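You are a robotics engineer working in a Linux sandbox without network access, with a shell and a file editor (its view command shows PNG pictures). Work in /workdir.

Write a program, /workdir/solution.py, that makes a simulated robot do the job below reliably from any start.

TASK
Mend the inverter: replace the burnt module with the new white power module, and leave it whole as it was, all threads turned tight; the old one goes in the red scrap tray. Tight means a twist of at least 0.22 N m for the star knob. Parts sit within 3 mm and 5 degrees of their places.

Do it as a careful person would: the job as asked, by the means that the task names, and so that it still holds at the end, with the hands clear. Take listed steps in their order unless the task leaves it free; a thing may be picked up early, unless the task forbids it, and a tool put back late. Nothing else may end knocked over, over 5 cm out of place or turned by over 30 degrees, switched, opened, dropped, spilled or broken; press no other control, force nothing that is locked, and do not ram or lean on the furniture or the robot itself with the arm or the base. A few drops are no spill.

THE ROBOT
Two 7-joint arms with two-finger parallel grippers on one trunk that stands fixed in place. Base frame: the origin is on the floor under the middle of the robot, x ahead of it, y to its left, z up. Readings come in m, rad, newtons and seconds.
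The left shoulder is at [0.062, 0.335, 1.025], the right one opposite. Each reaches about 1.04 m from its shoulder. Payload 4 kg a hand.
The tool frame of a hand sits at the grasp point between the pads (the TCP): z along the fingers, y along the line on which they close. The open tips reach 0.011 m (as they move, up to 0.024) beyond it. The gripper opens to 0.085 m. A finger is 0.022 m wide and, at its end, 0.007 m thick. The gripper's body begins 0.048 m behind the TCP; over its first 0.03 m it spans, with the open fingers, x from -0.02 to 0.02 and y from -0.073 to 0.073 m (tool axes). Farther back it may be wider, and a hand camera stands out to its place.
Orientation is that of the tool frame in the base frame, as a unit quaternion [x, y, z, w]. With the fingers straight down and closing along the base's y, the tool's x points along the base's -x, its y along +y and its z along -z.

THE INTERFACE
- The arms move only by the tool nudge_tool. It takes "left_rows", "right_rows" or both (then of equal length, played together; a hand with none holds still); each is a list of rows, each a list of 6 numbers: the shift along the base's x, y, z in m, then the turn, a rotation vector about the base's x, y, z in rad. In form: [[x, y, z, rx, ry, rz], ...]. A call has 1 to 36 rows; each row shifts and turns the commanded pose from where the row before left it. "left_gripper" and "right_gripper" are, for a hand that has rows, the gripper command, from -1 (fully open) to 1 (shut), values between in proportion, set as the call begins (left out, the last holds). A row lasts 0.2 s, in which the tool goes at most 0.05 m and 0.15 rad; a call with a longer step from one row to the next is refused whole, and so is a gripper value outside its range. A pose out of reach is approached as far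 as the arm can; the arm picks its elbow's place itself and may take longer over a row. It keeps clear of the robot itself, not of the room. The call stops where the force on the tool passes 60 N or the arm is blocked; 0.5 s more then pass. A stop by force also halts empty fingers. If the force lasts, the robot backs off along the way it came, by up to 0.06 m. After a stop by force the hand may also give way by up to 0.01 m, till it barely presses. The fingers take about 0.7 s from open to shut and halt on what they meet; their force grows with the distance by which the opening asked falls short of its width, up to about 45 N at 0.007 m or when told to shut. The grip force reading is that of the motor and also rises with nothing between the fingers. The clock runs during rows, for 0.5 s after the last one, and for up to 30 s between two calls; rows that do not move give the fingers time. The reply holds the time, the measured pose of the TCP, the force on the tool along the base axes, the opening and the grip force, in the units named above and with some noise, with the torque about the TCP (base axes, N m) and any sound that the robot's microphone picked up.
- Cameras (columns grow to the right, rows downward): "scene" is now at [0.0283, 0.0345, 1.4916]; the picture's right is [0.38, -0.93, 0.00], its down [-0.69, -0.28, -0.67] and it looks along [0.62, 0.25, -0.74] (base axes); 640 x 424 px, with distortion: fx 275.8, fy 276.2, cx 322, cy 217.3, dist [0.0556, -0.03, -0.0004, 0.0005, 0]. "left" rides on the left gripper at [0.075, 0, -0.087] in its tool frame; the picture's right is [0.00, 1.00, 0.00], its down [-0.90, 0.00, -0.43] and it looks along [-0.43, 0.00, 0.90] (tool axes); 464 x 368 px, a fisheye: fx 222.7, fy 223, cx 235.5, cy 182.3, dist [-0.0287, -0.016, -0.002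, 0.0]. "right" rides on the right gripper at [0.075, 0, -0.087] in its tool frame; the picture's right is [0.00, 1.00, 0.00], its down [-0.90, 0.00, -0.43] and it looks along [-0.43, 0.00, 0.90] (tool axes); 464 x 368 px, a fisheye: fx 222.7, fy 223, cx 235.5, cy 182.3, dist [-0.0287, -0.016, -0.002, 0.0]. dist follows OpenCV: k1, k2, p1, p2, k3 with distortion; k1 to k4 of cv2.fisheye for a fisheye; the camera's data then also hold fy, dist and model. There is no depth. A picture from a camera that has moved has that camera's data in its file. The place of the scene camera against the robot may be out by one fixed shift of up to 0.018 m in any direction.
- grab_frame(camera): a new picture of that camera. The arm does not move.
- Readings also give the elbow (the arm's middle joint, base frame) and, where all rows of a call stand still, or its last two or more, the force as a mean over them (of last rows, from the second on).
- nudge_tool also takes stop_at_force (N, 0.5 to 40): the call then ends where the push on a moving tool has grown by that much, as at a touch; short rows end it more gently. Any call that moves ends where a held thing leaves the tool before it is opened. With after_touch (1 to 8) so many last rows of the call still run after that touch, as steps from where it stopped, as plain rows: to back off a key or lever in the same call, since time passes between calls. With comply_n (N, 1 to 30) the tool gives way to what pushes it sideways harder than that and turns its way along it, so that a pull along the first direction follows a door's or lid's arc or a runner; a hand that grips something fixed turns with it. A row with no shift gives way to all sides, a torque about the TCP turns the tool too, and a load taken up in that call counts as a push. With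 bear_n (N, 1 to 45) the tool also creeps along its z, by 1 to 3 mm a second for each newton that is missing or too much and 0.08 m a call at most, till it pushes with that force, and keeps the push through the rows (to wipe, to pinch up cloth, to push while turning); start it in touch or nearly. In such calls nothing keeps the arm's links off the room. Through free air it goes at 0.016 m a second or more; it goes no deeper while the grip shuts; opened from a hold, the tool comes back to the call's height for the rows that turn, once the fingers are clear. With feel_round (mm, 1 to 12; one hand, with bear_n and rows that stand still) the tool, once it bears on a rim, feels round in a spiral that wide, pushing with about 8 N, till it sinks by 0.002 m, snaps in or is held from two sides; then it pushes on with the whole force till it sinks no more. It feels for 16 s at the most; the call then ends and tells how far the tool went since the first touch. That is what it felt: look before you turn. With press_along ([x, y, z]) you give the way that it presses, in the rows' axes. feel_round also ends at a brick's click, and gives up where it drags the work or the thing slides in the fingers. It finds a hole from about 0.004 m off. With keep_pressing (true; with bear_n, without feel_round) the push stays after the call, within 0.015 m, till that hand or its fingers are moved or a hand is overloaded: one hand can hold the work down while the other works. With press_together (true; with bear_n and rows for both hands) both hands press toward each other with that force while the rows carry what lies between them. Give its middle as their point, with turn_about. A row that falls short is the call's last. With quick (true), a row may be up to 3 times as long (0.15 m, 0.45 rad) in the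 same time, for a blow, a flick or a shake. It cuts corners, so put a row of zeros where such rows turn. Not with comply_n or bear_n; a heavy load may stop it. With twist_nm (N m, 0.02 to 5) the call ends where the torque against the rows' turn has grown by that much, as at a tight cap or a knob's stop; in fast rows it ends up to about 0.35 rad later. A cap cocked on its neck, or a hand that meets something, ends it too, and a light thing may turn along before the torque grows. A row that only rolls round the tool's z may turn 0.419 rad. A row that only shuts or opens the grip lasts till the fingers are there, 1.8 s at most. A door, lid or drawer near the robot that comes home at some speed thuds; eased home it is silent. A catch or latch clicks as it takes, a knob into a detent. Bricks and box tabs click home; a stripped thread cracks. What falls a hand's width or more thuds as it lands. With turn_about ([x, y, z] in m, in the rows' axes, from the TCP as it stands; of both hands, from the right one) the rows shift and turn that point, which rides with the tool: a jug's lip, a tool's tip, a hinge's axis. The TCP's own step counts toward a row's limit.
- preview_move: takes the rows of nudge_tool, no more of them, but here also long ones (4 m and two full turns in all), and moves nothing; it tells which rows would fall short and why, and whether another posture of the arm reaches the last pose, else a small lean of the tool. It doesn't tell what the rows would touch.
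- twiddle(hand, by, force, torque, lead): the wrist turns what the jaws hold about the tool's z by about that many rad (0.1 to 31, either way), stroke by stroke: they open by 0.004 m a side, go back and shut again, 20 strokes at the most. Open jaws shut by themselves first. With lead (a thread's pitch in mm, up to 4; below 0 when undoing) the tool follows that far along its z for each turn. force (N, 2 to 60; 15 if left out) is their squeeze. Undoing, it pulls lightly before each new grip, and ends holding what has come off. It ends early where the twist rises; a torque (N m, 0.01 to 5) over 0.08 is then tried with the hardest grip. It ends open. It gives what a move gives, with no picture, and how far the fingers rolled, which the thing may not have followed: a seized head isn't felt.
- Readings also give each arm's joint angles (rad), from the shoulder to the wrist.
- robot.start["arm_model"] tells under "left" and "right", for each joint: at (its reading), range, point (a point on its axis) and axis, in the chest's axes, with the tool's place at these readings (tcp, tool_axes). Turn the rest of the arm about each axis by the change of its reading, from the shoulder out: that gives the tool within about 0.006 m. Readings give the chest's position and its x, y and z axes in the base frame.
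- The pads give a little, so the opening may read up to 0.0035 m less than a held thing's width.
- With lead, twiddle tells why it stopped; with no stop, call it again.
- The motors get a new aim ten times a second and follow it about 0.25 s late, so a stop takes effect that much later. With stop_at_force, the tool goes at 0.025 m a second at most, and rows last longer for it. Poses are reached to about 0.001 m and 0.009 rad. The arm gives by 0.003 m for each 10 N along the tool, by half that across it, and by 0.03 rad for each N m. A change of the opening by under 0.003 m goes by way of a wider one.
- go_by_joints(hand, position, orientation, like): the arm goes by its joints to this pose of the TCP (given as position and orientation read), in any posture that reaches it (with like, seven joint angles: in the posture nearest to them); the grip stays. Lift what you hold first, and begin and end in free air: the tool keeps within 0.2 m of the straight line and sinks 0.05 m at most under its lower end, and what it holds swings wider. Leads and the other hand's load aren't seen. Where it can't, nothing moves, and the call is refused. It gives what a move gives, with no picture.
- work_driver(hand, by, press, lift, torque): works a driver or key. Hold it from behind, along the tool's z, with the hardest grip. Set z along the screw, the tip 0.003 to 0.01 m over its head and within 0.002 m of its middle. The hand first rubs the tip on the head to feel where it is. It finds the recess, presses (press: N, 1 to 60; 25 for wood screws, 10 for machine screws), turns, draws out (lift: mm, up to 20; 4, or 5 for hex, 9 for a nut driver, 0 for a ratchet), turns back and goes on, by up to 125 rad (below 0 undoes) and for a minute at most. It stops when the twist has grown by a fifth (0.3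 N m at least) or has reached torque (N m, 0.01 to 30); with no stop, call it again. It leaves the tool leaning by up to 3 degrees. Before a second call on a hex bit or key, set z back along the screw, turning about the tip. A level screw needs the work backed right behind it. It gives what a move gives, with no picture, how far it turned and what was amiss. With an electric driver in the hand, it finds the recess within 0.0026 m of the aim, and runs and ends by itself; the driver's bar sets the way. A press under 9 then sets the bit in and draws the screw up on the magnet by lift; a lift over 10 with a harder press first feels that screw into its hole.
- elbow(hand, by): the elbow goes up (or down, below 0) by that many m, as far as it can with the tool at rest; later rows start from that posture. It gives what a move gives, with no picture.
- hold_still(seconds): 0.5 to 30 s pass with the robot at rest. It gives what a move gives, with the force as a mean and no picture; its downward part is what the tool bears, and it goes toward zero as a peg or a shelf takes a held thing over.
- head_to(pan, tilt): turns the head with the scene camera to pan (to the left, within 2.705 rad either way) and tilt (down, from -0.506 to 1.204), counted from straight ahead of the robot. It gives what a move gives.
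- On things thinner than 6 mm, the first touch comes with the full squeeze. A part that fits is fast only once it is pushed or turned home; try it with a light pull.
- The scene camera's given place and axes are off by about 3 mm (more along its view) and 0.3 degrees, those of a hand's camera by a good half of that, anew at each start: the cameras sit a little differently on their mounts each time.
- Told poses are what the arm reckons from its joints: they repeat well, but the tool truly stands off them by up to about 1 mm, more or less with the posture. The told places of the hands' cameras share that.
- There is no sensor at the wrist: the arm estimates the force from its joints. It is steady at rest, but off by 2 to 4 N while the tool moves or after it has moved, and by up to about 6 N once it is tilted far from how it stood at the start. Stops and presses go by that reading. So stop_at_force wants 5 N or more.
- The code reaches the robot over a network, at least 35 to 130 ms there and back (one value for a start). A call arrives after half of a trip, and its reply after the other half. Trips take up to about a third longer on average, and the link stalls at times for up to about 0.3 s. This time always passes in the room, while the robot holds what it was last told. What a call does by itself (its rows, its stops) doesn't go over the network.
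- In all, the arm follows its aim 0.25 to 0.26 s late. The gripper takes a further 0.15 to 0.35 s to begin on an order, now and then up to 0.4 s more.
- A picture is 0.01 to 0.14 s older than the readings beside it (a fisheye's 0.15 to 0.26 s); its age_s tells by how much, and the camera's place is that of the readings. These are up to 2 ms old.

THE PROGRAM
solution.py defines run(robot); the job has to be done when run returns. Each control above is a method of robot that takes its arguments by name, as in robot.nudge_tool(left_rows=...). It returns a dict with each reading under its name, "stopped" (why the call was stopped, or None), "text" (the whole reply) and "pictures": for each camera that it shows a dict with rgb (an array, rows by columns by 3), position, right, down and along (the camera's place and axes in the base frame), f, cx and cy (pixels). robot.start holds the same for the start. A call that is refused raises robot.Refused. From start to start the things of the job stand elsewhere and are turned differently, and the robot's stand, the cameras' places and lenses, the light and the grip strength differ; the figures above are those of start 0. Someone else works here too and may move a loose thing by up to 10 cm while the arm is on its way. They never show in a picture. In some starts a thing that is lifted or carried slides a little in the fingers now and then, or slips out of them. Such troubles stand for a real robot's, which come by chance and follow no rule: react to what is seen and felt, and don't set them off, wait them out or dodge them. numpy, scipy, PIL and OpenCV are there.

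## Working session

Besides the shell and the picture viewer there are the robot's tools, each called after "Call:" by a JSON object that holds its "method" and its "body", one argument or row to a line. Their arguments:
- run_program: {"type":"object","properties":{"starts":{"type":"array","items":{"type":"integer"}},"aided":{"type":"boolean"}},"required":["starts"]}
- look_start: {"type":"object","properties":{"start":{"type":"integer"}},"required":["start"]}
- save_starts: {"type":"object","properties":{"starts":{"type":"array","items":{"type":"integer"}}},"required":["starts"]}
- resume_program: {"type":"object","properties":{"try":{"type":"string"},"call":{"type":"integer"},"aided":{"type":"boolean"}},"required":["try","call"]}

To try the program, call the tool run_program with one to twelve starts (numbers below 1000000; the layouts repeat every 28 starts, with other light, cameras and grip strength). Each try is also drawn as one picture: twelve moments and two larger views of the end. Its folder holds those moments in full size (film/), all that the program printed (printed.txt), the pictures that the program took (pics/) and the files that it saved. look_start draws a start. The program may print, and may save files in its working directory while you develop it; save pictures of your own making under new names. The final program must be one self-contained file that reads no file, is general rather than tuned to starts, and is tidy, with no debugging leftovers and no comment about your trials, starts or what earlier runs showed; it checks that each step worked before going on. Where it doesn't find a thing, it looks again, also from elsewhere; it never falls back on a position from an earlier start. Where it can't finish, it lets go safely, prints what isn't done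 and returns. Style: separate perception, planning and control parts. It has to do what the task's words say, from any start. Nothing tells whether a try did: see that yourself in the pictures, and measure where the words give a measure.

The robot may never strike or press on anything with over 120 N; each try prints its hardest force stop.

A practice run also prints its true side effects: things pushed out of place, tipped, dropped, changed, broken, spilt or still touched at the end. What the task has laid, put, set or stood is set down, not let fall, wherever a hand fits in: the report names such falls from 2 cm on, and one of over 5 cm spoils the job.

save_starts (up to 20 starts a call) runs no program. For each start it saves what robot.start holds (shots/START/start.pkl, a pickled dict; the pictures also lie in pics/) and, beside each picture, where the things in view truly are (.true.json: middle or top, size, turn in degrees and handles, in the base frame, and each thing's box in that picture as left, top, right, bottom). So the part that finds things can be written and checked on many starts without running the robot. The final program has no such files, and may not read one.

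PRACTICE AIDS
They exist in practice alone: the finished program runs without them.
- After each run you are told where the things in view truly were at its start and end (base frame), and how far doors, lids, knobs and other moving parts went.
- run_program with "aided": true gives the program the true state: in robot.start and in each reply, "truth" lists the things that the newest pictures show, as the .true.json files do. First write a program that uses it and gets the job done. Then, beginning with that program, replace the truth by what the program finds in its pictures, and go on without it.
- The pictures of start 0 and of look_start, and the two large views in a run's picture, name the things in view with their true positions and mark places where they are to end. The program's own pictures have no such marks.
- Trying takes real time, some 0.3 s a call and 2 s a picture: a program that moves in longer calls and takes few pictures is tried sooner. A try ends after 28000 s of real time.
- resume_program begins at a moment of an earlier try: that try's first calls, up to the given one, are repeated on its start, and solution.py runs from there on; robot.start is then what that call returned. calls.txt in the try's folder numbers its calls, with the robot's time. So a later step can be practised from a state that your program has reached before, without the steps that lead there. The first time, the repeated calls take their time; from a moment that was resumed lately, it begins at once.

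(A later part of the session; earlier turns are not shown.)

```bash
cd /workdir && ls && ls dev && wc -l dev/p*.py && cat dev/p1_geometry.py dev/p2_perception.py
```

```text
dev
dev_017
dev_019
dev_mid
pics
runs
shots
solution.py
start0
build.sh
colstat.py
data.py
drops.py
h_drop.py
h_slip.py
lib.py
mont.py
p1_geometry.py
p2_perception.py
p3_planning.py
p4_control.py
p5_job.py
p9_dev.py
summ.py
vis.py
zoom.py
  285 dev/p1_geometry.py
  473 dev/p2_perception.py
  262 dev/p3_planning.py
  147 dev/p4_control.py
  539 dev/p5_job.py
   73 dev/p9_dev.py
 1779 total
"""Mend the inverter: swap the burnt power module for the new one and put all back together.

The file has five parts: geometry, perception, planning, control and the job itself.
All lengths are in m and all angles in rad. A pose is a 4 x 4 matrix in the base frame.
"""
from dataclasses import dataclass
from functools import cached_property, lru_cache
from itertools import groupby, islice, product

import cv2
import numpy as np
from scipy import ndimage
from scipy.optimize import least_squares
from scipy.spatial import ConvexHull
from scipy.spatial.transform import Rotation

# ======================================================================================
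# Geometry: poses, and the shapes of the parts and of the hand
# ======================================================================================

X, Y, Z = np.eye(3)


def pose(position=(0, 0, 0), turn=(0, 0, 0)):
    """The pose with this position and this rotation vector."""
    result = np.eye(4)
    result[:3, :3] = cv2.Rodrigues(np.array(turn, float))[0]
    result[:3, 3] = position
    return result


def inverse(frame):
    return np.linalg.inv(frame)


def apply(frame, points):
    return np.asarray(points) @ frame[:3, :3].T + frame[:3, 3]


def stepped(frame, step):
    """The pose shifted by step[:3] and turned about its own origin by step[3:], in base axes."""
    result = pose(turn=step[3:]) @ frame
    result[:3, 3] = frame[:3, 3] + step[:3]
    return result


def step_between(first, second):
    turn = Rotation.from_matrix(second[:3, :3] @ first[:3, :3].T).as_rotvec()
    return np.r_[second[:3, 3] - first[:3, 3], turn]


def raised(frame, height):
    return pose(height * Z) @ frame


def level_with(frame, other):
    return raised(frame, other[2, 3] - frame[2, 3])


def yaw_of(frame):
    return np.arctan2(frame[1, 0], frame[0, 0])


def tilt_of(frame):
    return np.arccos(np.clip(frame[2, 2], -1, 1))


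def lean_of(tool):
    return np.pi - tilt_of(tool)


def distance(first, second):
    return np.linalg.norm(first[:3, 3] - second[:3, 3])


def wrapped(angle, period=2 * np.pi):
    return (angle + period / 2) % period - period / 2


def like_turns(frame, period):
    """The pose, turned about its own z by every multiple of the period."""
    return [frame @ pose(turn=turn * Z) for turn in np.arange(0, 2 * np.pi - 0.01, period)]


def unit(vectors):
    return vectors / np.linalg.norm(vectors, axis=-1, keepdims=True)


def fingers_down(position, yaw):
    """The tool pose with the fingers straight down; at yaw 0 they close along the base's y."""
    return pose(position, yaw * Z) @ pose(turn=np.pi * Y)


class Prism:
    """A convex, counter-clockwise outline along the first two axes, drawn out along the third.

    One with a colour is matched against pictures; one without only hides things and takes room.
    """

    def __init__(self, outline, low, high, colour=None, axes=(X, Y, Z)):
        count = len(outline)
        bottom = np.column_stack([outline, np.full(count, low)]) @ axes
        top = np.column_stack([outline, np.full(count, high)]) @ axes
        sides = unit(np.cross(np.roll(bottom, -1, axis=0) - bottom, axes[2]))
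        self.colour = colour
        self.corners = np.vstack([bottom, top])
        self.normals = np.vstack([sides, -axes[2], axes[2]])
        self.offsets = np.r_[np.sum(sides * bottom, axis=1), -low, high]
        points, tangents, faces = [], [], []
        for i, j in zip(range(count), np.roll(range(count), -1)):
            for start, end, other in ((bottom[i], bottom[j], count), (top[i], top[j], count + 1),
                                      (bottom[j], top[j], j)):
                samples = int(np.linalg.norm(end - start) / 0.003 + 0.7)
                points += [start + (end - start) * (k + 0.5) / samples for k in range(samples)]
                tangents += [unit(end - start)] * samples
                faces += [(i, other)] * samples
        self.edge_points, self.edge_tangents, self.edge_faces = map(np.array, (points, tangents, faces))

    def edges(self, eye, faces):
        """The outline (faces 1) or the creases (2) seen from the eye: points, the way outward, the faces' normals."""
        facing = (self.normals @ eye > self.offsets)[self.edge_faces]
        chosen = facing.sum(axis=1) == faces
        points = self.edge_points[chosen]
        across = unit(np.cross(self.edge_tangents[chosen], points - eye))
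        outward = np.sum(across * (points - self.corners.mean(axis=0)), axis=1, keepdims=True)
        return points, across * np.sign(outward), (self.normals[self.edge_faces] * facing[..., None])[chosen]

    def gap(self, points):
        """About how far the points lie outside the prism (below 0: inside)."""
        return np.max(points @ self.normals.T - self.offsets, axis=-1)

    def hides(self, eye, points, margin):
        """Which of the lines from the eye to the points pass through the prism, grown by margin."""
        room = self.offsets + margin - self.normals @ eye
        rate = (points - eye) @ self.normals.T
        reach = room / np.where(np.abs(rate) < 1e-12, 1e-12, rate)
        enter = np.max(np.where(rate < 0, reach, 0), axis=1)
        leave = np.min(np.where(rate >= 0, reach, 1), axis=1)
        return np.maximum(enter, 0) < np.minimum(leave, 1)


def block(x, y, z, colour=None):
    """A box given by its spans along the three axes."""
    (x0, x1), (y0, y1) = sorted(x), sorted(y)
    return Prism([(x0, y0), (x1, y0), (x1, y1), (x0, y1)], *sorted(z), colour)


def slab(length, width, low, high, colour=None, x=0.0):
    return block((x - length / 2, x + length / 2), (-width / 2, width / 2), (low, high), colour)


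def rod(radius, low, high, colour=None, x=0.0, y=0.0, sides=12):
    angles = np.arange(sides) * 2 * np.pi / sides
    return Prism(np.column_stack([x + radius * np.cos(angles), y + radius * np.sin(angles)]), low, high, colour)


@dataclass(eq=False)
class Shape:
    """A rigid body: its origin is in the middle of its foot, and x runs along its length."""
    prisms: list
    size: tuple = (0, 0, 0)
    period: float = np.pi          # it looks the same after this turn about z
    rests: tuple = (0,)            # it can lie on a table when rolled about x by these angles
    white: bool = False            # its sides take on the colour of what is round it: only its upper face is sure

    @property
    def colour(self):
        return self.prisms[0].colour

    @property
    def middle(self):
        return self.size[2] / 2 * Z

    @cached_property
    def corners(self):
        return np.vstack([prism.corners for prism in self.prisms])

    @cached_property
    def points(self):
        return np.vstack([prism.edge_points[::2] for prism in self.prisms])

    @cached_property
    def outer_edges(self):
        """Some points of the coloured edges; for each, the normals and offsets of its faces, and its colour."""
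        edges = [(point, prism.normals[faces], prism.offsets[faces], prism.colour)
                 for prism in self.prisms if prism.colour
                 for point, faces in zip(prism.edge_points, prism.edge_faces)
                 if all(other.gap(point) > 0.0001 for other in self.prisms
                        if other is not prism and other.colour == prism.colour)]
        return [np.array(column) for column in zip(*edges[::len(edges) // 100 + 1])]


PLATE = 0.043                      # heights above the foot of the heat sink
STUD_TOP = 0.087
SEATS = (-0.036, 0.036)            # places of the two modules along the heat sink

SIDE, HEAD = np.pi / 2, np.pi      # the rolls at which a part lies on its side and on its head
SLANT = 0.95                       # at this roll the knob lies on its hub and rim, and the bar tips over flat

SINK = Shape([slab(0.1695, 0.0998, PLATE - 0.0002, PLATE, "pale"), slab(0.169, 0.099, 0, PLATE - 0.001),
              *[slab(0.0355, 0.0573, PLATE, PLATE + 0.0065, x=x) for x in SEATS],
              *[rod(0.003, PLATE, PLATE + 0.01, x=x, sides=6) for x in (-0.075, 0.075)],
              rod(0.004, PLATE, STUD_TOP, sides=6)], (0.17, 0.1, PLATE))
GUARD = Shape([slab(0.168, 0.046, 0.05, 0.065, "orange"),
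               *[slab(0.016, 0.046, 0, 0.05, "orange", x) for x in (-0.076, 0.076)]],
              (0.168, 0.046, 0.065), rests=(0, SIDE, HEAD))
KNOB = Shape([rod(0.0142, 0.009, 0.023, "dark", sides=18), rod(0.0105, 0, 0.009, "orange"),
              *[rod(0.0047, 0.009, 0.0225, "dark", 0.0128 * np.cos(a), 0.0128 * np.sin(a))
                for a in np.arange(6) * np.pi / 3]], (0.035, 0.032, 0.023), np.pi / 3, (0, SLANT, SIDE, HEAD))
BAR = Shape([slab(0.104, 0.02, 0, 0.01, "blue")], (0.104, 0.02, 0.01), rests=(0, SLANT, SIDE))
TERMINALS = [rod(0.003, 0.022, 0.025, x=x, sides=6) for x in (-0.018, 0.018)]
WHITE_MODULE = Shape([slab(0.0495, 0.027, 0.0005, 0.022, "pale"), *TERMINALS],
                     (0.05, 0.028, 0.022), rests=(0, SIDE, HEAD), white=True)
BURNT_MODULE = Shape([slab(0.0495, 0.027, 0.0025, 0.022, "dark"), slab(0.05, 0.028, 0, 0.0025, "pale"), *TERMINALS],
                     (0.05, 0.028, 0.022), rests=(0, SIDE, HEAD))
TRAY = Shape([slab(0.093, 0.083, 0.002, 0.004, "red"),
              *[slab(0.003, 0.083, 0.002, 0.0215, "red", x) for x in (-0.047, 0.047)],
              *[block((-0.0465, 0.0465), (y - 0.0015, y + 0.0015), (0.002, 0.0215), "red") for y in (-0.042, 0.042)]],
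             (0.1, 0.09, 0.022))

SINK_NAME = "heat sink"


def tip_reach(opening):
    """How far the fingertips reach beyond the TCP: they swing on links."""
    return np.sqrt(0.0575 ** 2 - (opening / 2 - 0.0055) ** 2) - 0.033


@lru_cache(maxsize=32)
def hand_shape(opening):
    """The gripper in its tool frame: the body, and each finger's pad, back and links."""
    inner, tip = opening / 2, tip_reach(opening)
    prisms = [block((-0.03, 0.03), (-0.04, 0.04), (-0.15, -0.056))]
    for side in (-1, 1):
        axes = (side * Y, Z, side * X)
        pad = [(inner, tip), (inner, tip - 0.0375), (inner + 0.007, tip - 0.0375), (inner + 0.007, tip)]
        back = [(inner + 0.007, tip - 0.016), (inner + 0.007, tip - 0.045), (inner + 0.019, tip - 0.045),
                (inner + 0.014, tip - 0.018)]
        links = [(inner + 0.001, tip - 0.045), (0.006, -0.085), (0.075, -0.085), (inner + 0.03, tip - 0.047)]
        prisms += [Prism(outline, -half, half, None, axes)
                   for outline, half in ((pad, 0.011), (back, 0.011), (links, 0.02))]
    return Shape(prisms)


def pad_faces(opening):
    """The rubber faces of the two pads, which serve to calibrate the hand's camera."""
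    inner, tip = opening / 2 - 0.0006, tip_reach(opening) - 0.0022
    prisms = []
    for side in (-1, 1):
        prisms += [block((-0.0096, 0.0096), (side * inner, side * (inner + 0.007)), (tip - 0.035, tip), "dark"),
                   block((0, 0.02), (side * inner, side * (inner + 0.02)), (tip - 0.06, tip - 0.004))]
    return Shape(prisms)


@dataclass(eq=False)
class Thing:
    name: str
    shape: Shape
    frame: np.ndarray

    @property
    def middle(self):
        return apply(self.frame, self.shape.middle)

    @property
    def points(self):
        return apply(self.frame, self.shape.points)

    def hides(self, eye, points, margin=0.0):
        local = inverse(self.frame)
        eye, points = apply(local, eye), apply(local, points)
        return np.any([prism.hides(eye, points, margin) for prism in self.shape.prisms], axis=0)

    def gap(self, points):
        points = apply(inverse(self.frame), points)
        return np.min([prism.gap(points) for prism in self.shape.prisms], axis=0)

    def floor_gap(self, points, prisms=None):
        """About how far the points lie outside the thing, or these prisms of it, as seen from above."""
        corners = apply(self.frame, np.vstack([prism.corners for prism in prisms or self.shape.prisms]))
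        sides = ConvexHull(corners[:, :2]).equations
        return np.max(points[..., :2] @ sides[:, :2].T + sides[:, 2], axis=-1)

    def at(self, frame):
        return Thing(self.name, self.shape, frame)


# ======================================================================================
# Perception: colours, cameras, and fitting the shapes to pictures
# ======================================================================================

def ramp(value, start, end):
    """0 at start, 1 at end, and straight between."""
    return np.clip((value - start) / (end - start), 0, 1)


def tones_of(rgb):
    """For each pixel: how much redder and how much bluer it is than green, and how light."""
    smooth = cv2.GaussianBlur(rgb, (0, 0), 0.9) + 4
    return np.dstack([np.log(smooth[..., ::2] / smooth[..., 1:2]), smooth.max(axis=2)])


def colour_maps(tones, bench_tone):
    """How surely each pixel has each colour. The bench serves as the reference; without its tone, the whole picture."""
    reference = tones[tones[..., 2] > 50]
    if bench_tone is not None:
        unlike = np.linalg.norm(reference[:, :2] - bench_tone[:2], axis=1)
        reference = reference[unlike <= unlike.min() + 0.07]
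    red, blue, light = np.median(reference, axis=0)
    red, blue, light = tones[..., 0] - red, tones[..., 1] - blue, tones[..., 2] / light
    lit = ramp(light, 0.15, 0.25)
    return {
        "bench": np.min([ramp(red, 0.1, 0.04), ramp(red, -0.3, -0.2), ramp(blue, 0.15, 0.08),
                         ramp(blue, -0.3, -0.2), ramp(light, 0.25, 0.35)], axis=0),
        "pale": np.min([ramp(red, 0.03, 0.11), ramp(red, 0.5, 0.4), ramp(blue, -0.2, -0.1),
                        ramp(blue, 0.4, 0.3), ramp(light, 0.35, 0.55)], axis=0),
        "dark": np.min([ramp(light, 0.8, 0.5), ramp(red, 1.0, 0.7), ramp(blue - red, 0.6, 0.4),
                        np.maximum(ramp(red + blue, -0.05, 0.1), 1 - lit)], axis=0),
        "orange": np.min([ramp(red, 0.3, 0.45), ramp(red - blue, 0.25, 0.5), ramp(red + blue, 0.9, 0.6), lit], axis=0),
        "red": np.min([ramp(red, 0.5, 1.1), ramp(blue, -0.45, -0.25), lit], axis=0),
        "blue": np.min([ramp(blue - red, 0.2, 0.7), ramp(blue, 0.2, 0.4), lit], axis=0),
        "any": np.ones_like(light),
    }


def sample(image, pixels):
    """The image's values at these pixels, of any array shape."""
    where = np.ascontiguousarray(pixels, np.float32).reshape(len(pixels), -1, 2)
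    return cv2.remap(image, where, None, cv2.INTER_LINEAR).reshape(pixels.shape[:-1] + image.shape[2:])


class View:
    """A picture with its camera. For a hand's camera, also the tool's pose and the opening."""

    def __init__(self, picture, tool=None, opening=None, bench_tone=None):
< truncated lines 371-514 >
...=ON_LEVEL, reaches=(8, 5, 3, 2)):
    """Move the thing until its outline lies on the edges in the views."""
    step, frame = np.zeros(6), thing.frame
    for reach in reaches:
        misfits = [edge_misfit(view, thing.at(frame), others, reach) for view in views]

        def errors(scaled):
            moved = stepped(thing.frame, scaled * spread)
            return np.concatenate([scaled, *[misfit(moved) for misfit in misfits]])

        step = least_squares(errors, step, method="lm", max_nfev=100).x
        frame = stepped(thing.frame, step * spread)
    return rate_pose(views, thing.at(frame), others)


def rate_pose(views, thing, others=()):
    confirmed, refuted, visible = [], [], 0.0
    for view in views:
        outline = outline_of(view, thing, others)
        if outline.sure.any():
            visible = max(visible, outline.visible)
            confirmed += list(np.abs(find_edges(view, outline, 2)[outline.sure]) < 1.5)
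            refuted += list(outline.profiles(view, np.array([-1.0, -2.0, -3.0]))[outline.sure].max(axis=1) < 0.3)
    return Fit(thing.frame, visible, np.mean(confirmed), np.mean(refuted)) if refuted else Fit(thing.frame)


def calibrate(views, thing):
    """The camera's error on its mount and the thing's pose, from views all round it and of the pads."""
    spread = np.r_[0.002, 0.002, 0.004, 0.003, 0.003, 0.003, UPRIGHT]
    values = np.zeros(12)
    for reach in (8, 6, 4, 3, 2, 2):
        misfits = []
        for view in views:
            view.remount((values * spread)[:6])
            misfits.append((edge_misfit(view, thing.at(stepped(thing.frame, (values * spread)[6:])), (), reach),
                            edge_misfit(view, Thing("pads", pad_faces(view.opening), view.tool), (), reach)))

        def errors(scaled):
            mount, step = np.split(scaled * spread, 2)
            result = [scaled]
            for view, (of_thing, of_pads) in zip(views, misfits):
                view.remount(mount)
                result += [0.5 * of_thing(stepped(thing.frame, step)), of_pads(view.tool)]
            return np.concatenate(result)

        values = least_squares(errors, values, method="lm", max_nfev=200).x
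    mount, step = np.split(values * spread, 2)
    return mount, rate_pose([view.remount(mount) for view in views], thing.at(stepped(thing.frame, step)))


def level_grid(centre, radius, cell):
    steps = np.arange(-radius, radius + cell / 2, cell)
    return centre + np.stack(np.meshgrid(steps, steps, [0.0], indexing="ij"), axis=-1)[:, :, 0]


def likely_spots(view, thing, others, radius):
    """Places within radius of the thing where a patch of its colour and size stands out."""
    length, width, height = thing.shape.size
    cell = 0.004
    grid = level_grid(apply(thing.frame, 0.7 * height * Z), radius + length, cell)
    seen = view.shows(grid.reshape(-1, 3), others).reshape(grid.shape[:2])
    colour = sample(view.colours[thing.shape.colour], view.project(grid)) * seen
    clutter = (1 - sample(view.colours["bench"], view.project(grid))) * seen
    scale = 0.3 * np.sqrt(length * width) / cell
    contrast = ndimage.gaussian_filter(colour, scale) - ndimage.gaussian_filter((colour + clutter) / 2, 2.5 * scale)
    peaks = (contrast == ndimage.maximum_filter(contrast, int(3 * scale))) & (contrast > 0.1)
    spots = grid[peaks][np.argsort(-contrast[peaks])]
    spots = spots - (apply(thing.frame, 0.7 * height * Z) - thing.frame[:3, 3])
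    return [spot for spot in spots if np.linalg.norm(spot - thing.frame[:3, 3]) < radius][:5]


def rough_poses(view, thing, spot):
    """The turns about the vertical, and shifts from the spot, at which the outline matches best."""
    length, width, height = thing.shape.size
    colour = cv2.GaussianBlur(view.colours[thing.shape.colour], (0, 0), 1.2)
    shifts = level_grid(np.zeros(3), 0.25 * length, 0.025 * length).reshape(-1, 3)
    middle = spot + 0.7 * height * Z
    offsets = (view.project(middle + shifts) - view.project(middle))[:, None]
    period = thing.shape.period if tilt_of(thing.frame) < 0.1 else 2 * np.pi
    rated = []
    for yaw in np.arange(0, period, np.pi / 24):
        frame = stepped(thing.frame, np.r_[spot - thing.frame[:3, 3], yaw * Z])
        outline = outline_of(view, thing.at(frame))
        if outline.visible > 0.4:
            use = np.flatnonzero(outline.colours == thing.shape.colour)[::2]
            pixels, normals = outline.pixels[use] + offsets, 2 * outline.normals[use]
            drop = np.mean(sample(colour, pixels - normals) - sample(colour, pixels + normals), axis=1)
            rated.append((drop.max() * outline.visible, pose(shifts[np.argmax(drop)]) @ frame))
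    return sorted(rated, key=lambda pair: -pair[0])[:2]


def search(views, thing, others, radius, spread=ON_LEVEL):
    """The best fit for the thing within radius of its given place, turned any way about the vertical."""
    fits = [fit_pose(views, thing, others, spread)]
    for view in views:
        rough = [pair for spot in likely_spots(view, thing, others, radius) for pair in rough_poses(view, thing, spot)]
        for _, frame in sorted(rough, key=lambda pair: -pair[0])[:3]:
            fits.append(fit_pose(views, thing.at(frame), others, spread))
    return max(fits, key=lambda fit: fit.score)


def outline_match(views, shape, turns, positions, width):
    """How well the outline matches the views at each of many poses, judged by the pixels this far in and out."""
    points, normals, offsets, colours = shape.outer_edges
    names, layers = np.unique(colours, return_inverse=True)
    outward = width * normals[:, ::-1]
    total = np.zeros(len(turns))
    for view in views:
        image = view.blurred(tuple(names), width)
        eyes = np.einsum("pi,pij->pj", view.eye - positions, turns)
        which, index, face = np.nonzero(np.tensordot(eyes, normals, (1, 2)) > offsets)
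        values = []
        for side in (points[:, None] - outward, points[:, None] + outward):
            pixels = view.project(np.tensordot(turns, side, (2, 2))[which, :, index, face] + positions[which])
            columns, rows = np.clip(np.rint(pixels), 0, np.array(image.shape[1::-1]) - 1).astype(int).T
            values += [image[rows, columns, :3], image[rows, columns, 3 + layers[index]]]
        shade_in, inside, shade_out, outside = values
        contrast = np.minimum(np.linalg.norm(shade_in - shade_out, axis=1) / 0.4, 1)
        total += np.bincount(which, 0.6 * np.maximum(inside - outside, 0) + (0.1 + 0.3 * inside) * contrast, len(turns))
    return total / len(points) / len(views)


def fallen_poses(views, thing, scene, radius, leaning):
    """Rough poses, best first, of a part that lies on the bench or the known things: on a face or, if asked, leaning."""
    shape, random = thing.shape, np.random.default_rng(0)
    ground = scene.ground(thing.name)
    allowed = np.linalg.norm((scene.grid - thing.middle)[..., :2], axis=2) < radius
    allowed = allowed * ramp(scene.strangeness(), 0.065, 0.02)
    width = np.prod(shape.size) ** (1 / 3) / 8
    underside = shape.points[::len(shape.points) // 60 + 1] - shape.middle

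    def rate(turns, middles, width):
        points = (turns @ underside.T).transpose(0, 2, 1)
        middles[:, 2] = np.max(ground[scene.cells_of(points + middles[:, None])] - points[..., 2], axis=1)
        return outline_match(views, shape, turns, middles - turns @ shape.middle, width) * allowed[scene.cells_of(middles)]

    spots = np.dstack([scene.grid[..., :2], ground + min(shape.size) / 2])
    colours = tuple({prism.colour for prism in shape.prisms} - {None})
    looks = np.mean([sample(view.blurred(colours, 2 * width), view.project(spots))[..., 3:].max(axis=2)
                     for view in views], axis=0)
    chance = (looks ** 2 + 1e-6) * allowed ** 6
    count, kept, brood = 15000, 15, 30
    middles = random.choice(spots.reshape(-1, 3), count, p=chance.ravel() / chance.sum())
    rolls = np.resize(shape.rests, count)
    angles = [rolls, leaning * random.uniform(-np.pi / 2, np.pi / 2, count), random.uniform(0, 2 * np.pi, count)]
    turns = Rotation.from_euler("xyz", np.transpose(angles)).as_matrix()
    order = np.argsort(-rate(turns, middles, width))
    squares = np.column_stack([rolls, middles[:, :2] // (radius / 5)])[order]
    order = order[np.sort(np.unique(squares, axis=0, return_index=True)[1])]
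    best = np.concatenate([order[rolls[order] == roll][:kept] for roll in shape.rests])
    reach = np.r_[np.full(3, 0.1 * shape.size[0]), 0.25 * leaning, 0.25 * leaning, 0.25]
    for scale in np.geomspace(1, 0.15, 14):
        steps = random.normal(0, scale, (len(best) * brood, 6)) * reach * (random.random((len(best) * brood, 6)) < 0.7)
        steps[::brood] = 0
        turns = Rotation.from_rotvec(steps[:, 3:]).as_matrix() @ np.repeat(turns[best], brood, axis=0)
        middles = steps[:, :3] + np.repeat(middles[best], brood, axis=0)
        scores = rate(turns, middles, width if scale > 0.4 else 0.002)
        best = np.argmax(scores.reshape(-1, brood), axis=1) + brood * np.arange(len(best))
    return [thing.at(pose(middles[index], Rotation.from_matrix(turns[index]).as_rotvec()) @ pose(-shape.middle))
            for index in best[np.argsort(-scores[best])]]


def distinct(parts, apart, angle=np.pi):
    """Those of the poses that lie this far from all before them, or lean at this angle to them."""
    kept = []
    for part in parts:
        if all(np.linalg.norm(part.middle - other.middle) > apart or tilt_of(inverse(other.frame) @ part.frame) > angle
               for other in kept):
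            kept.append(part)
    return kept


def terminal_marks(views, module):
    """Above 0 if the views show the white module's terminals on its top rather than on its foot."""
    evidence = 0.0
    for sign, height in ((1, module.shape.size[2]), (-1, 0)):
        patches = [apply(module.frame, level_grid(np.array([x, 0, height]), 0.005, 0.001).reshape(-1, 3))
                   for x in (-0.017, 0, 0.017)]
        for view in views:
            facing = sign * unit(view.eye - module.middle) @ module.frame[:3, 2]
            if facing > 0.25:
                ends = [np.log(sample(view.rgb, view.project(patch)).sum(axis=1)).std() for patch in patches]
                evidence += sign * facing * np.clip(min(ends[::2]) - ends[1] - 0.025, -0.025, 0.025)
    return evidence


def fit_fallen(views, thing, scene):
    """The best fit for a part that lies any way round, near its given place."""
    shape, others, fits = thing.shape, scene.others(thing.name), [(0, Fit(thing.frame))]
    views = [view for view in views if view.shows(thing.middle[None], others)[0]] or views
    for leaning, spread in ((False, RESTING), (True, LEANING)):
        for part in distinct(fallen_poses(views, thing, scene, 0.02 + 0.3 * shape.size[0], leaning), 0.01, 0.45)[:6]:
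            fit = fit_pose(views, part, others, spread, (5, 3, 2))
            gap = min(other.gap(part.at(fit.frame).points).min() for other in others)
            if -0.005 < gap < (0.004 if leaning else np.inf):
                fits.append((fit.score - 0.15 * leaning, fit))
    fit = max(fits, key=lambda pair: pair[0])[1]
    if shape.white and terminal_marks(views, thing.at(fit.frame)) < 0:
        fit.frame = fit.frame @ pose(2 * shape.middle, np.pi * X)
    if tilt_of(fit.frame) < 0.1 and abs(fit.frame[2, 3] - scene.level) < 0.004:
        fit.frame = pose([*fit.frame[:2, 3], scene.level], yaw_of(fit.frame) * Z)
    return fit


def slide_of(view, thing):
    """The fit of a held thing that may have slid straight down between the fingers."""
    drops = np.arange(0, 0.4 * thing.shape.size[2], 0.004)
    fits = [fit_pose([view], thing.at(raised(thing.frame, -drop)), (), PLUMB, (4, 3, 2)) for drop in drops]
    return max(fits, key=lambda fit: fit.confirmed - fit.refuted - 10 * distance(fit.frame, thing.frame))


def bench_tone_around(view, thing):
    """The tone that the bench has in the view, round the thing that stands on it."""
    points = level_grid(thing.frame[:3, 3], 0.18, 0.01).reshape(-1, 3)
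    return np.median(sample(tones_of(view.rgb), view.project(points[view.shows(points, [thing])])), axis=0)


def darkness(view, thing):
    """How dark the top of the thing is, from 0 to 1."""
    top = level_grid(thing.shape.size[2] * Z, 0.4 * thing.shape.size[1], 0.002)
    return sample(view.colours["dark"], view.project(apply(thing.frame, top))).mean()


class Scene:
    """What is known of the workplace: the things, which of them sit on the heat sink, and the bare bench."""

    CELL = 0.005

    def __init__(self, sink_frame):
        self.level = sink_frame[2, 3]
        self.things = {SINK_NAME: Thing(SINK_NAME, SINK, sink_frame)}
        self.mounted = set()
        self.grid = level_grid(sink_frame[:3, 3], 0.45, self.CELL)
        self.bare = np.zeros(self.grid.shape[:2], bool)

    @property
    def sink(self):
        return self.things[SINK_NAME]

    def others(self, *names):
        return [thing for name, thing in self.things.items() if name not in names]

    def put(self, thing, mounted=False):
        if thing.name == SINK_NAME:
            for name in self.mounted:
                self.things[name] = self.things[name].at(thing.frame @ inverse(self.sink.frame) @ self.things[name].frame)
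        self.things[thing.name] = thing
        self.mounted = self.mounted | {thing.name} if mounted else self.mounted - {thing.name}

    def remove(self, name):
        self.things.pop(name, None)
        self.mounted.discard(name)

    def map_bench(self, view, load=()):
        """Note where the view shows bare bench, and where something else."""
        points = self.grid.reshape(-1, 3)
        seen = view.shows(points, [*self.others(), *load]) & (unit(view.eye - points)[:, 2] > 0.4)
        seen = seen.reshape(self.bare.shape)
        self.bare[seen] = sample(view.colours["bench"], view.project(self.grid))[seen] > 0.5

    def covered(self, things):
        """The cells that these things stand on."""
        return np.any([thing.floor_gap(self.grid) < self.CELL for thing in things], axis=0)

    def strangeness(self):
        """For each cell, how far it is from the bare bench and from the known things."""
        return ndimage.distance_transform_edt(~(self.bare | self.covered(self.others()))) * self.CELL

    def ground(self, name):
        """For each cell, the height of the surface that this part would lie on."""
        ground = np.full(self.bare.shape, self.level)
        for thing in self.others(name):
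            for prism in thing.shape.prisms:
                under = thing.floor_gap(self.grid, [prism]) < -0.002
                ground[under] = np.maximum(ground[under], apply(thing.frame, prism.corners)[:, 2].max())
        return ground

    def cells_of(self, points):
        cells = np.rint((points[..., :2] - self.grid[0, 0, :2]) / self.CELL).astype(int)
        return tuple(np.moveaxis(np.clip(cells, 0, len(self.bare) - 1), -1, 0))
```

```bash
cd /workdir && sed -n 44,195p dev/p2_perception.py
```

```text
    return cv2.remap(image, where, None, cv2.INTER_LINEAR).reshape(pixels.shape[:-1] + image.shape[2:])


class View:
    """A picture with its camera. For a hand's camera, also the tool's pose and the opening."""

    def __init__(self, picture, tool=None, opening=None, bench_tone=None):
        self.rgb = np.asarray(picture["rgb"], np.float32)
        self.colours = colour_maps(tones_of(self.rgb), bench_tone)
        self.tool, self.opening = tool, opening
        self.hand = None if tool is None else Thing("hand", hand_shape(opening), tool)
        self.eye = self.told_eye = np.asarray(picture["position"])
        self.axes = self.told_axes = Rotation.from_matrix(
            [picture["right"], picture["down"], picture["along"]]).as_matrix()
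        self.focal = np.array([picture["f"], picture.get("fy", picture["f"])])
        self.centre = np.array([picture["cx"], picture["cy"]])
        self.dist = np.r_[picture.get("dist", []), np.zeros(5)][:5]
        self.fisheye = picture.get("model") == "fisheye"

    def remount(self, error):
        """Allow for the camera sitting off its told place by this shift and turn, in tool axes."""
        shift, turn = error.reshape(2, 3) @ self.tool[:3, :3].T
        self.eye, self.axes = self.told_eye + shift, self.told_axes @ pose(turn=-turn)[:3, :3]
        return self

    def project(self, points):
        x, y, z = np.moveaxis((points - self.eye) @ self.axes.T, -1, 0)
        if self.fisheye:
            radius = np.hypot(x, y) + 1e-12
            angle = np.minimum(np.arctan2(radius, z), 1.5)
            scale = angle * np.polyval([*self.dist[3::-1], 1], angle ** 2) / radius
            return np.stack([x * scale, y * scale], axis=-1) * self.focal + self.centre
        k1, k2, p1, p2, k3 = self.dist
        x, y = x / np.maximum(z, 1e-6), y / np.maximum(z, 1e-6)
        square = np.minimum(x * x + y * y, 2.5)
        scale = np.polyval([k3, k2, k1, 1], square)
        return np.stack([x * scale + 2 * p1 * x * y + p2 * (square + 2 * x * x),
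                         y * scale + 2 * p2 * x * y + p1 * (square + 2 * y * y)], axis=-1) * self.focal + self.centre

    @lru_cache(maxsize=32)
    def blurred(self, colours, width):
        """The logarithms of red, green and blue, and these colours' maps, blurred to suit a detail of this width."""
        layers = np.dstack([np.log(self.rgb + 20), *[self.colours[colour] for colour in colours]])
        return cv2.GaussianBlur(layers, (0, 0), 400 * width)

    def shows(self, points, others=(), past_hand=True):
        """Which points are in the picture and hidden neither by the hand nor by the other things."""
        pixels = self.project(points)
        seen = np.all((pixels > 4) & (pixels < np.array(self.rgb.shape[1::-1]) - 5), axis=1)
        if self.fisheye:
            seen &= np.linalg.norm(pixels - self.centre, axis=1) < 0.99 * self.focal[0]
        if self.hand and past_hand:
            seen &= ~self.hand.hides(self.eye, points, 0.001)
        for other in others:
            seen &= ~other.hides(self.eye, points, 0.0005)
        return seen


@dataclass
class Outline:
    """The points of a thing's outline that a view should show."""
    points: np.ndarray             # in the thing's own frame
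    pixels: np.ndarray
    normals: np.ndarray            # outward, in the picture
    colours: np.ndarray
    sure: np.ndarray               # which of them must show if the pose is right
    visible: float                 # their share of the whole outline

    def profiles(self, view, steps):
        """For each point, how far the pixels at these steps outward have the thing's colour."""
        result = np.zeros((len(self.points), len(steps)))
        where = self.pixels[:, None] + steps[:, None] * self.normals[:, None]
        for colour in set(self.colours):
            result[self.colours == colour] = sample(view.colours[colour], where[self.colours == colour])
        return result


def outline_of(view, thing, others=()):
    eye = apply(inverse(thing.frame), view.eye)
    rims = [(prism.colour, *prism.edges(eye, 1)) for prism in thing.shape.prisms if prism.colour]
    if thing.shape.white:
        rims.append(("any", *thing.shape.prisms[0].edges(eye, 2)))
    colours = np.array([colour for colour, points, *_ in rims for _ in points])
    points, outward, faces = (np.vstack([rim[k] for rim in rims]) for k in (1, 2, 3))
    sure = np.max(faces @ thing.frame[2, :3], axis=1) > (0.6 if thing.shape.white else -2)
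    outward *= np.linalg.norm(points - eye, axis=1, keepdims=True) / view.focal[0]
    beyond = eye + 2 * (points + outward - eye)
    keep = np.ones(len(points), bool)
    for prism in thing.shape.prisms:
        keep &= ~prism.hides(eye, points, -0.0003)
        keep &= ~(prism.hides(eye, beyond, 0) & (colours == prism.colour))
    whole = max(keep.sum(), 1)
    for side in (-2, 2):
        keep &= view.shows(apply(thing.frame, points + side * outward), others, thing.name != "pads")
    points, outward = points[keep], outward[keep]
    pixels = view.project(apply(thing.frame, points))
    normals = unit(view.project(apply(thing.frame, points + outward)) - pixels)
    return Outline(points, pixels, normals, colours[keep], sure[keep], keep.sum() / whole)


def find_edges(view, outline, reach):
    """How many pixels outward of each outline point the picture has the edge (nan: nowhere in reach)."""
    steps = np.arange(-reach - 3, reach + 3.1, 0.5)
    drop = ndimage.correlate1d(outline.profiles(view, steps), np.r_[np.ones(6), 0, -np.ones(6)] / 6)[:, 6:-6]
    steps = steps[6:-6]
    best = np.argmax((drop + 0.01) * (1 - 0.4 * (steps / reach) ** 2), axis=1)
    near = steps[best][:, None] + np.arange(-2.5, 2.6, 0.25)
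    rgb = sample(view.rgb, outline.pixels[:, None] + near[..., None] * outline.normals[:, None])
    slope = np.linalg.norm(rgb[:, 4:] - rgb[:, :-4], axis=2)
    weight = np.maximum(slope - 0.6 * slope.max(axis=1, keepdims=True), 0) + 1e-9
    edges = np.sum(weight * near[:, 2:-2], axis=1) / weight.sum(axis=1)
    found = np.where(outline.colours == "any", slope.max(axis=1) > 10, drop[np.arange(len(best)), best] > 0.3)
    return np.where(found, edges, np.nan)


@dataclass
class Fit:
    """A pose found for a thing, and how well the pictures bear it out."""
    frame: np.ndarray
    visible: float = 0.0           # the share of the outline that nothing hides
    confirmed: float = 0.0         # the share of that which lies on an edge of the right colour
    refuted: float = 0.0           # and which has a wrong colour on its inside

    @property
    def score(self):
        return (self.confirmed - self.refuted) * min(self.visible / 0.8, 1)


ON_LEVEL = np.array([0.05, 0.05, 1e-6, 1e-6, 1e-6, 0.5])       # how far a pose may be off, per axis
UPRIGHT = np.array([0.05, 0.05, 0.05, 1e-6, 1e-6, 0.5])
IN_PLACE = np.array([0.001, 0.001, 1e-6, 1e-6, 1e-6, 0.01])
PLUMB = np.array([1e-6, 1e-6, 0.01, 1e-6, 1e-6, 1e-6])
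RESTING = np.array([0.05, 0.05, 0.001, 1e-6, 1e-6, 0.5])
LEANING = np.array([0.01, 0.01, 0.01, 0.2, 0.2, 0.2])


def edge_misfit(view, thing, others, reach):
    """Match the outline to the picture. Gives the errors as a function of the thing's pose."""
    outline = outline_of(view, thing, others)
    edges = find_edges(view, outline, reach) if len(outline.points) else np.zeros(0)
    found = ~np.isnan(edges)
    points, normals = outline.points[found], outline.normals[found]
    targets = outline.pixels[found] + edges[found, None] * normals

    def errors(frame):
        off = np.sum((view.project(apply(frame, points)) - targets) * normals, axis=1) / (0.25 * reach)
        return np.sign(off) * np.sqrt(np.log1p(off ** 2))      # so that stray edges count little
    return errors


def fit_pose(views, thing, others=(), spread=ON_LEVEL, reaches=(8, 5, 3, 2)):
    """Move the thing until its outline lies on the edges in the views."""
```

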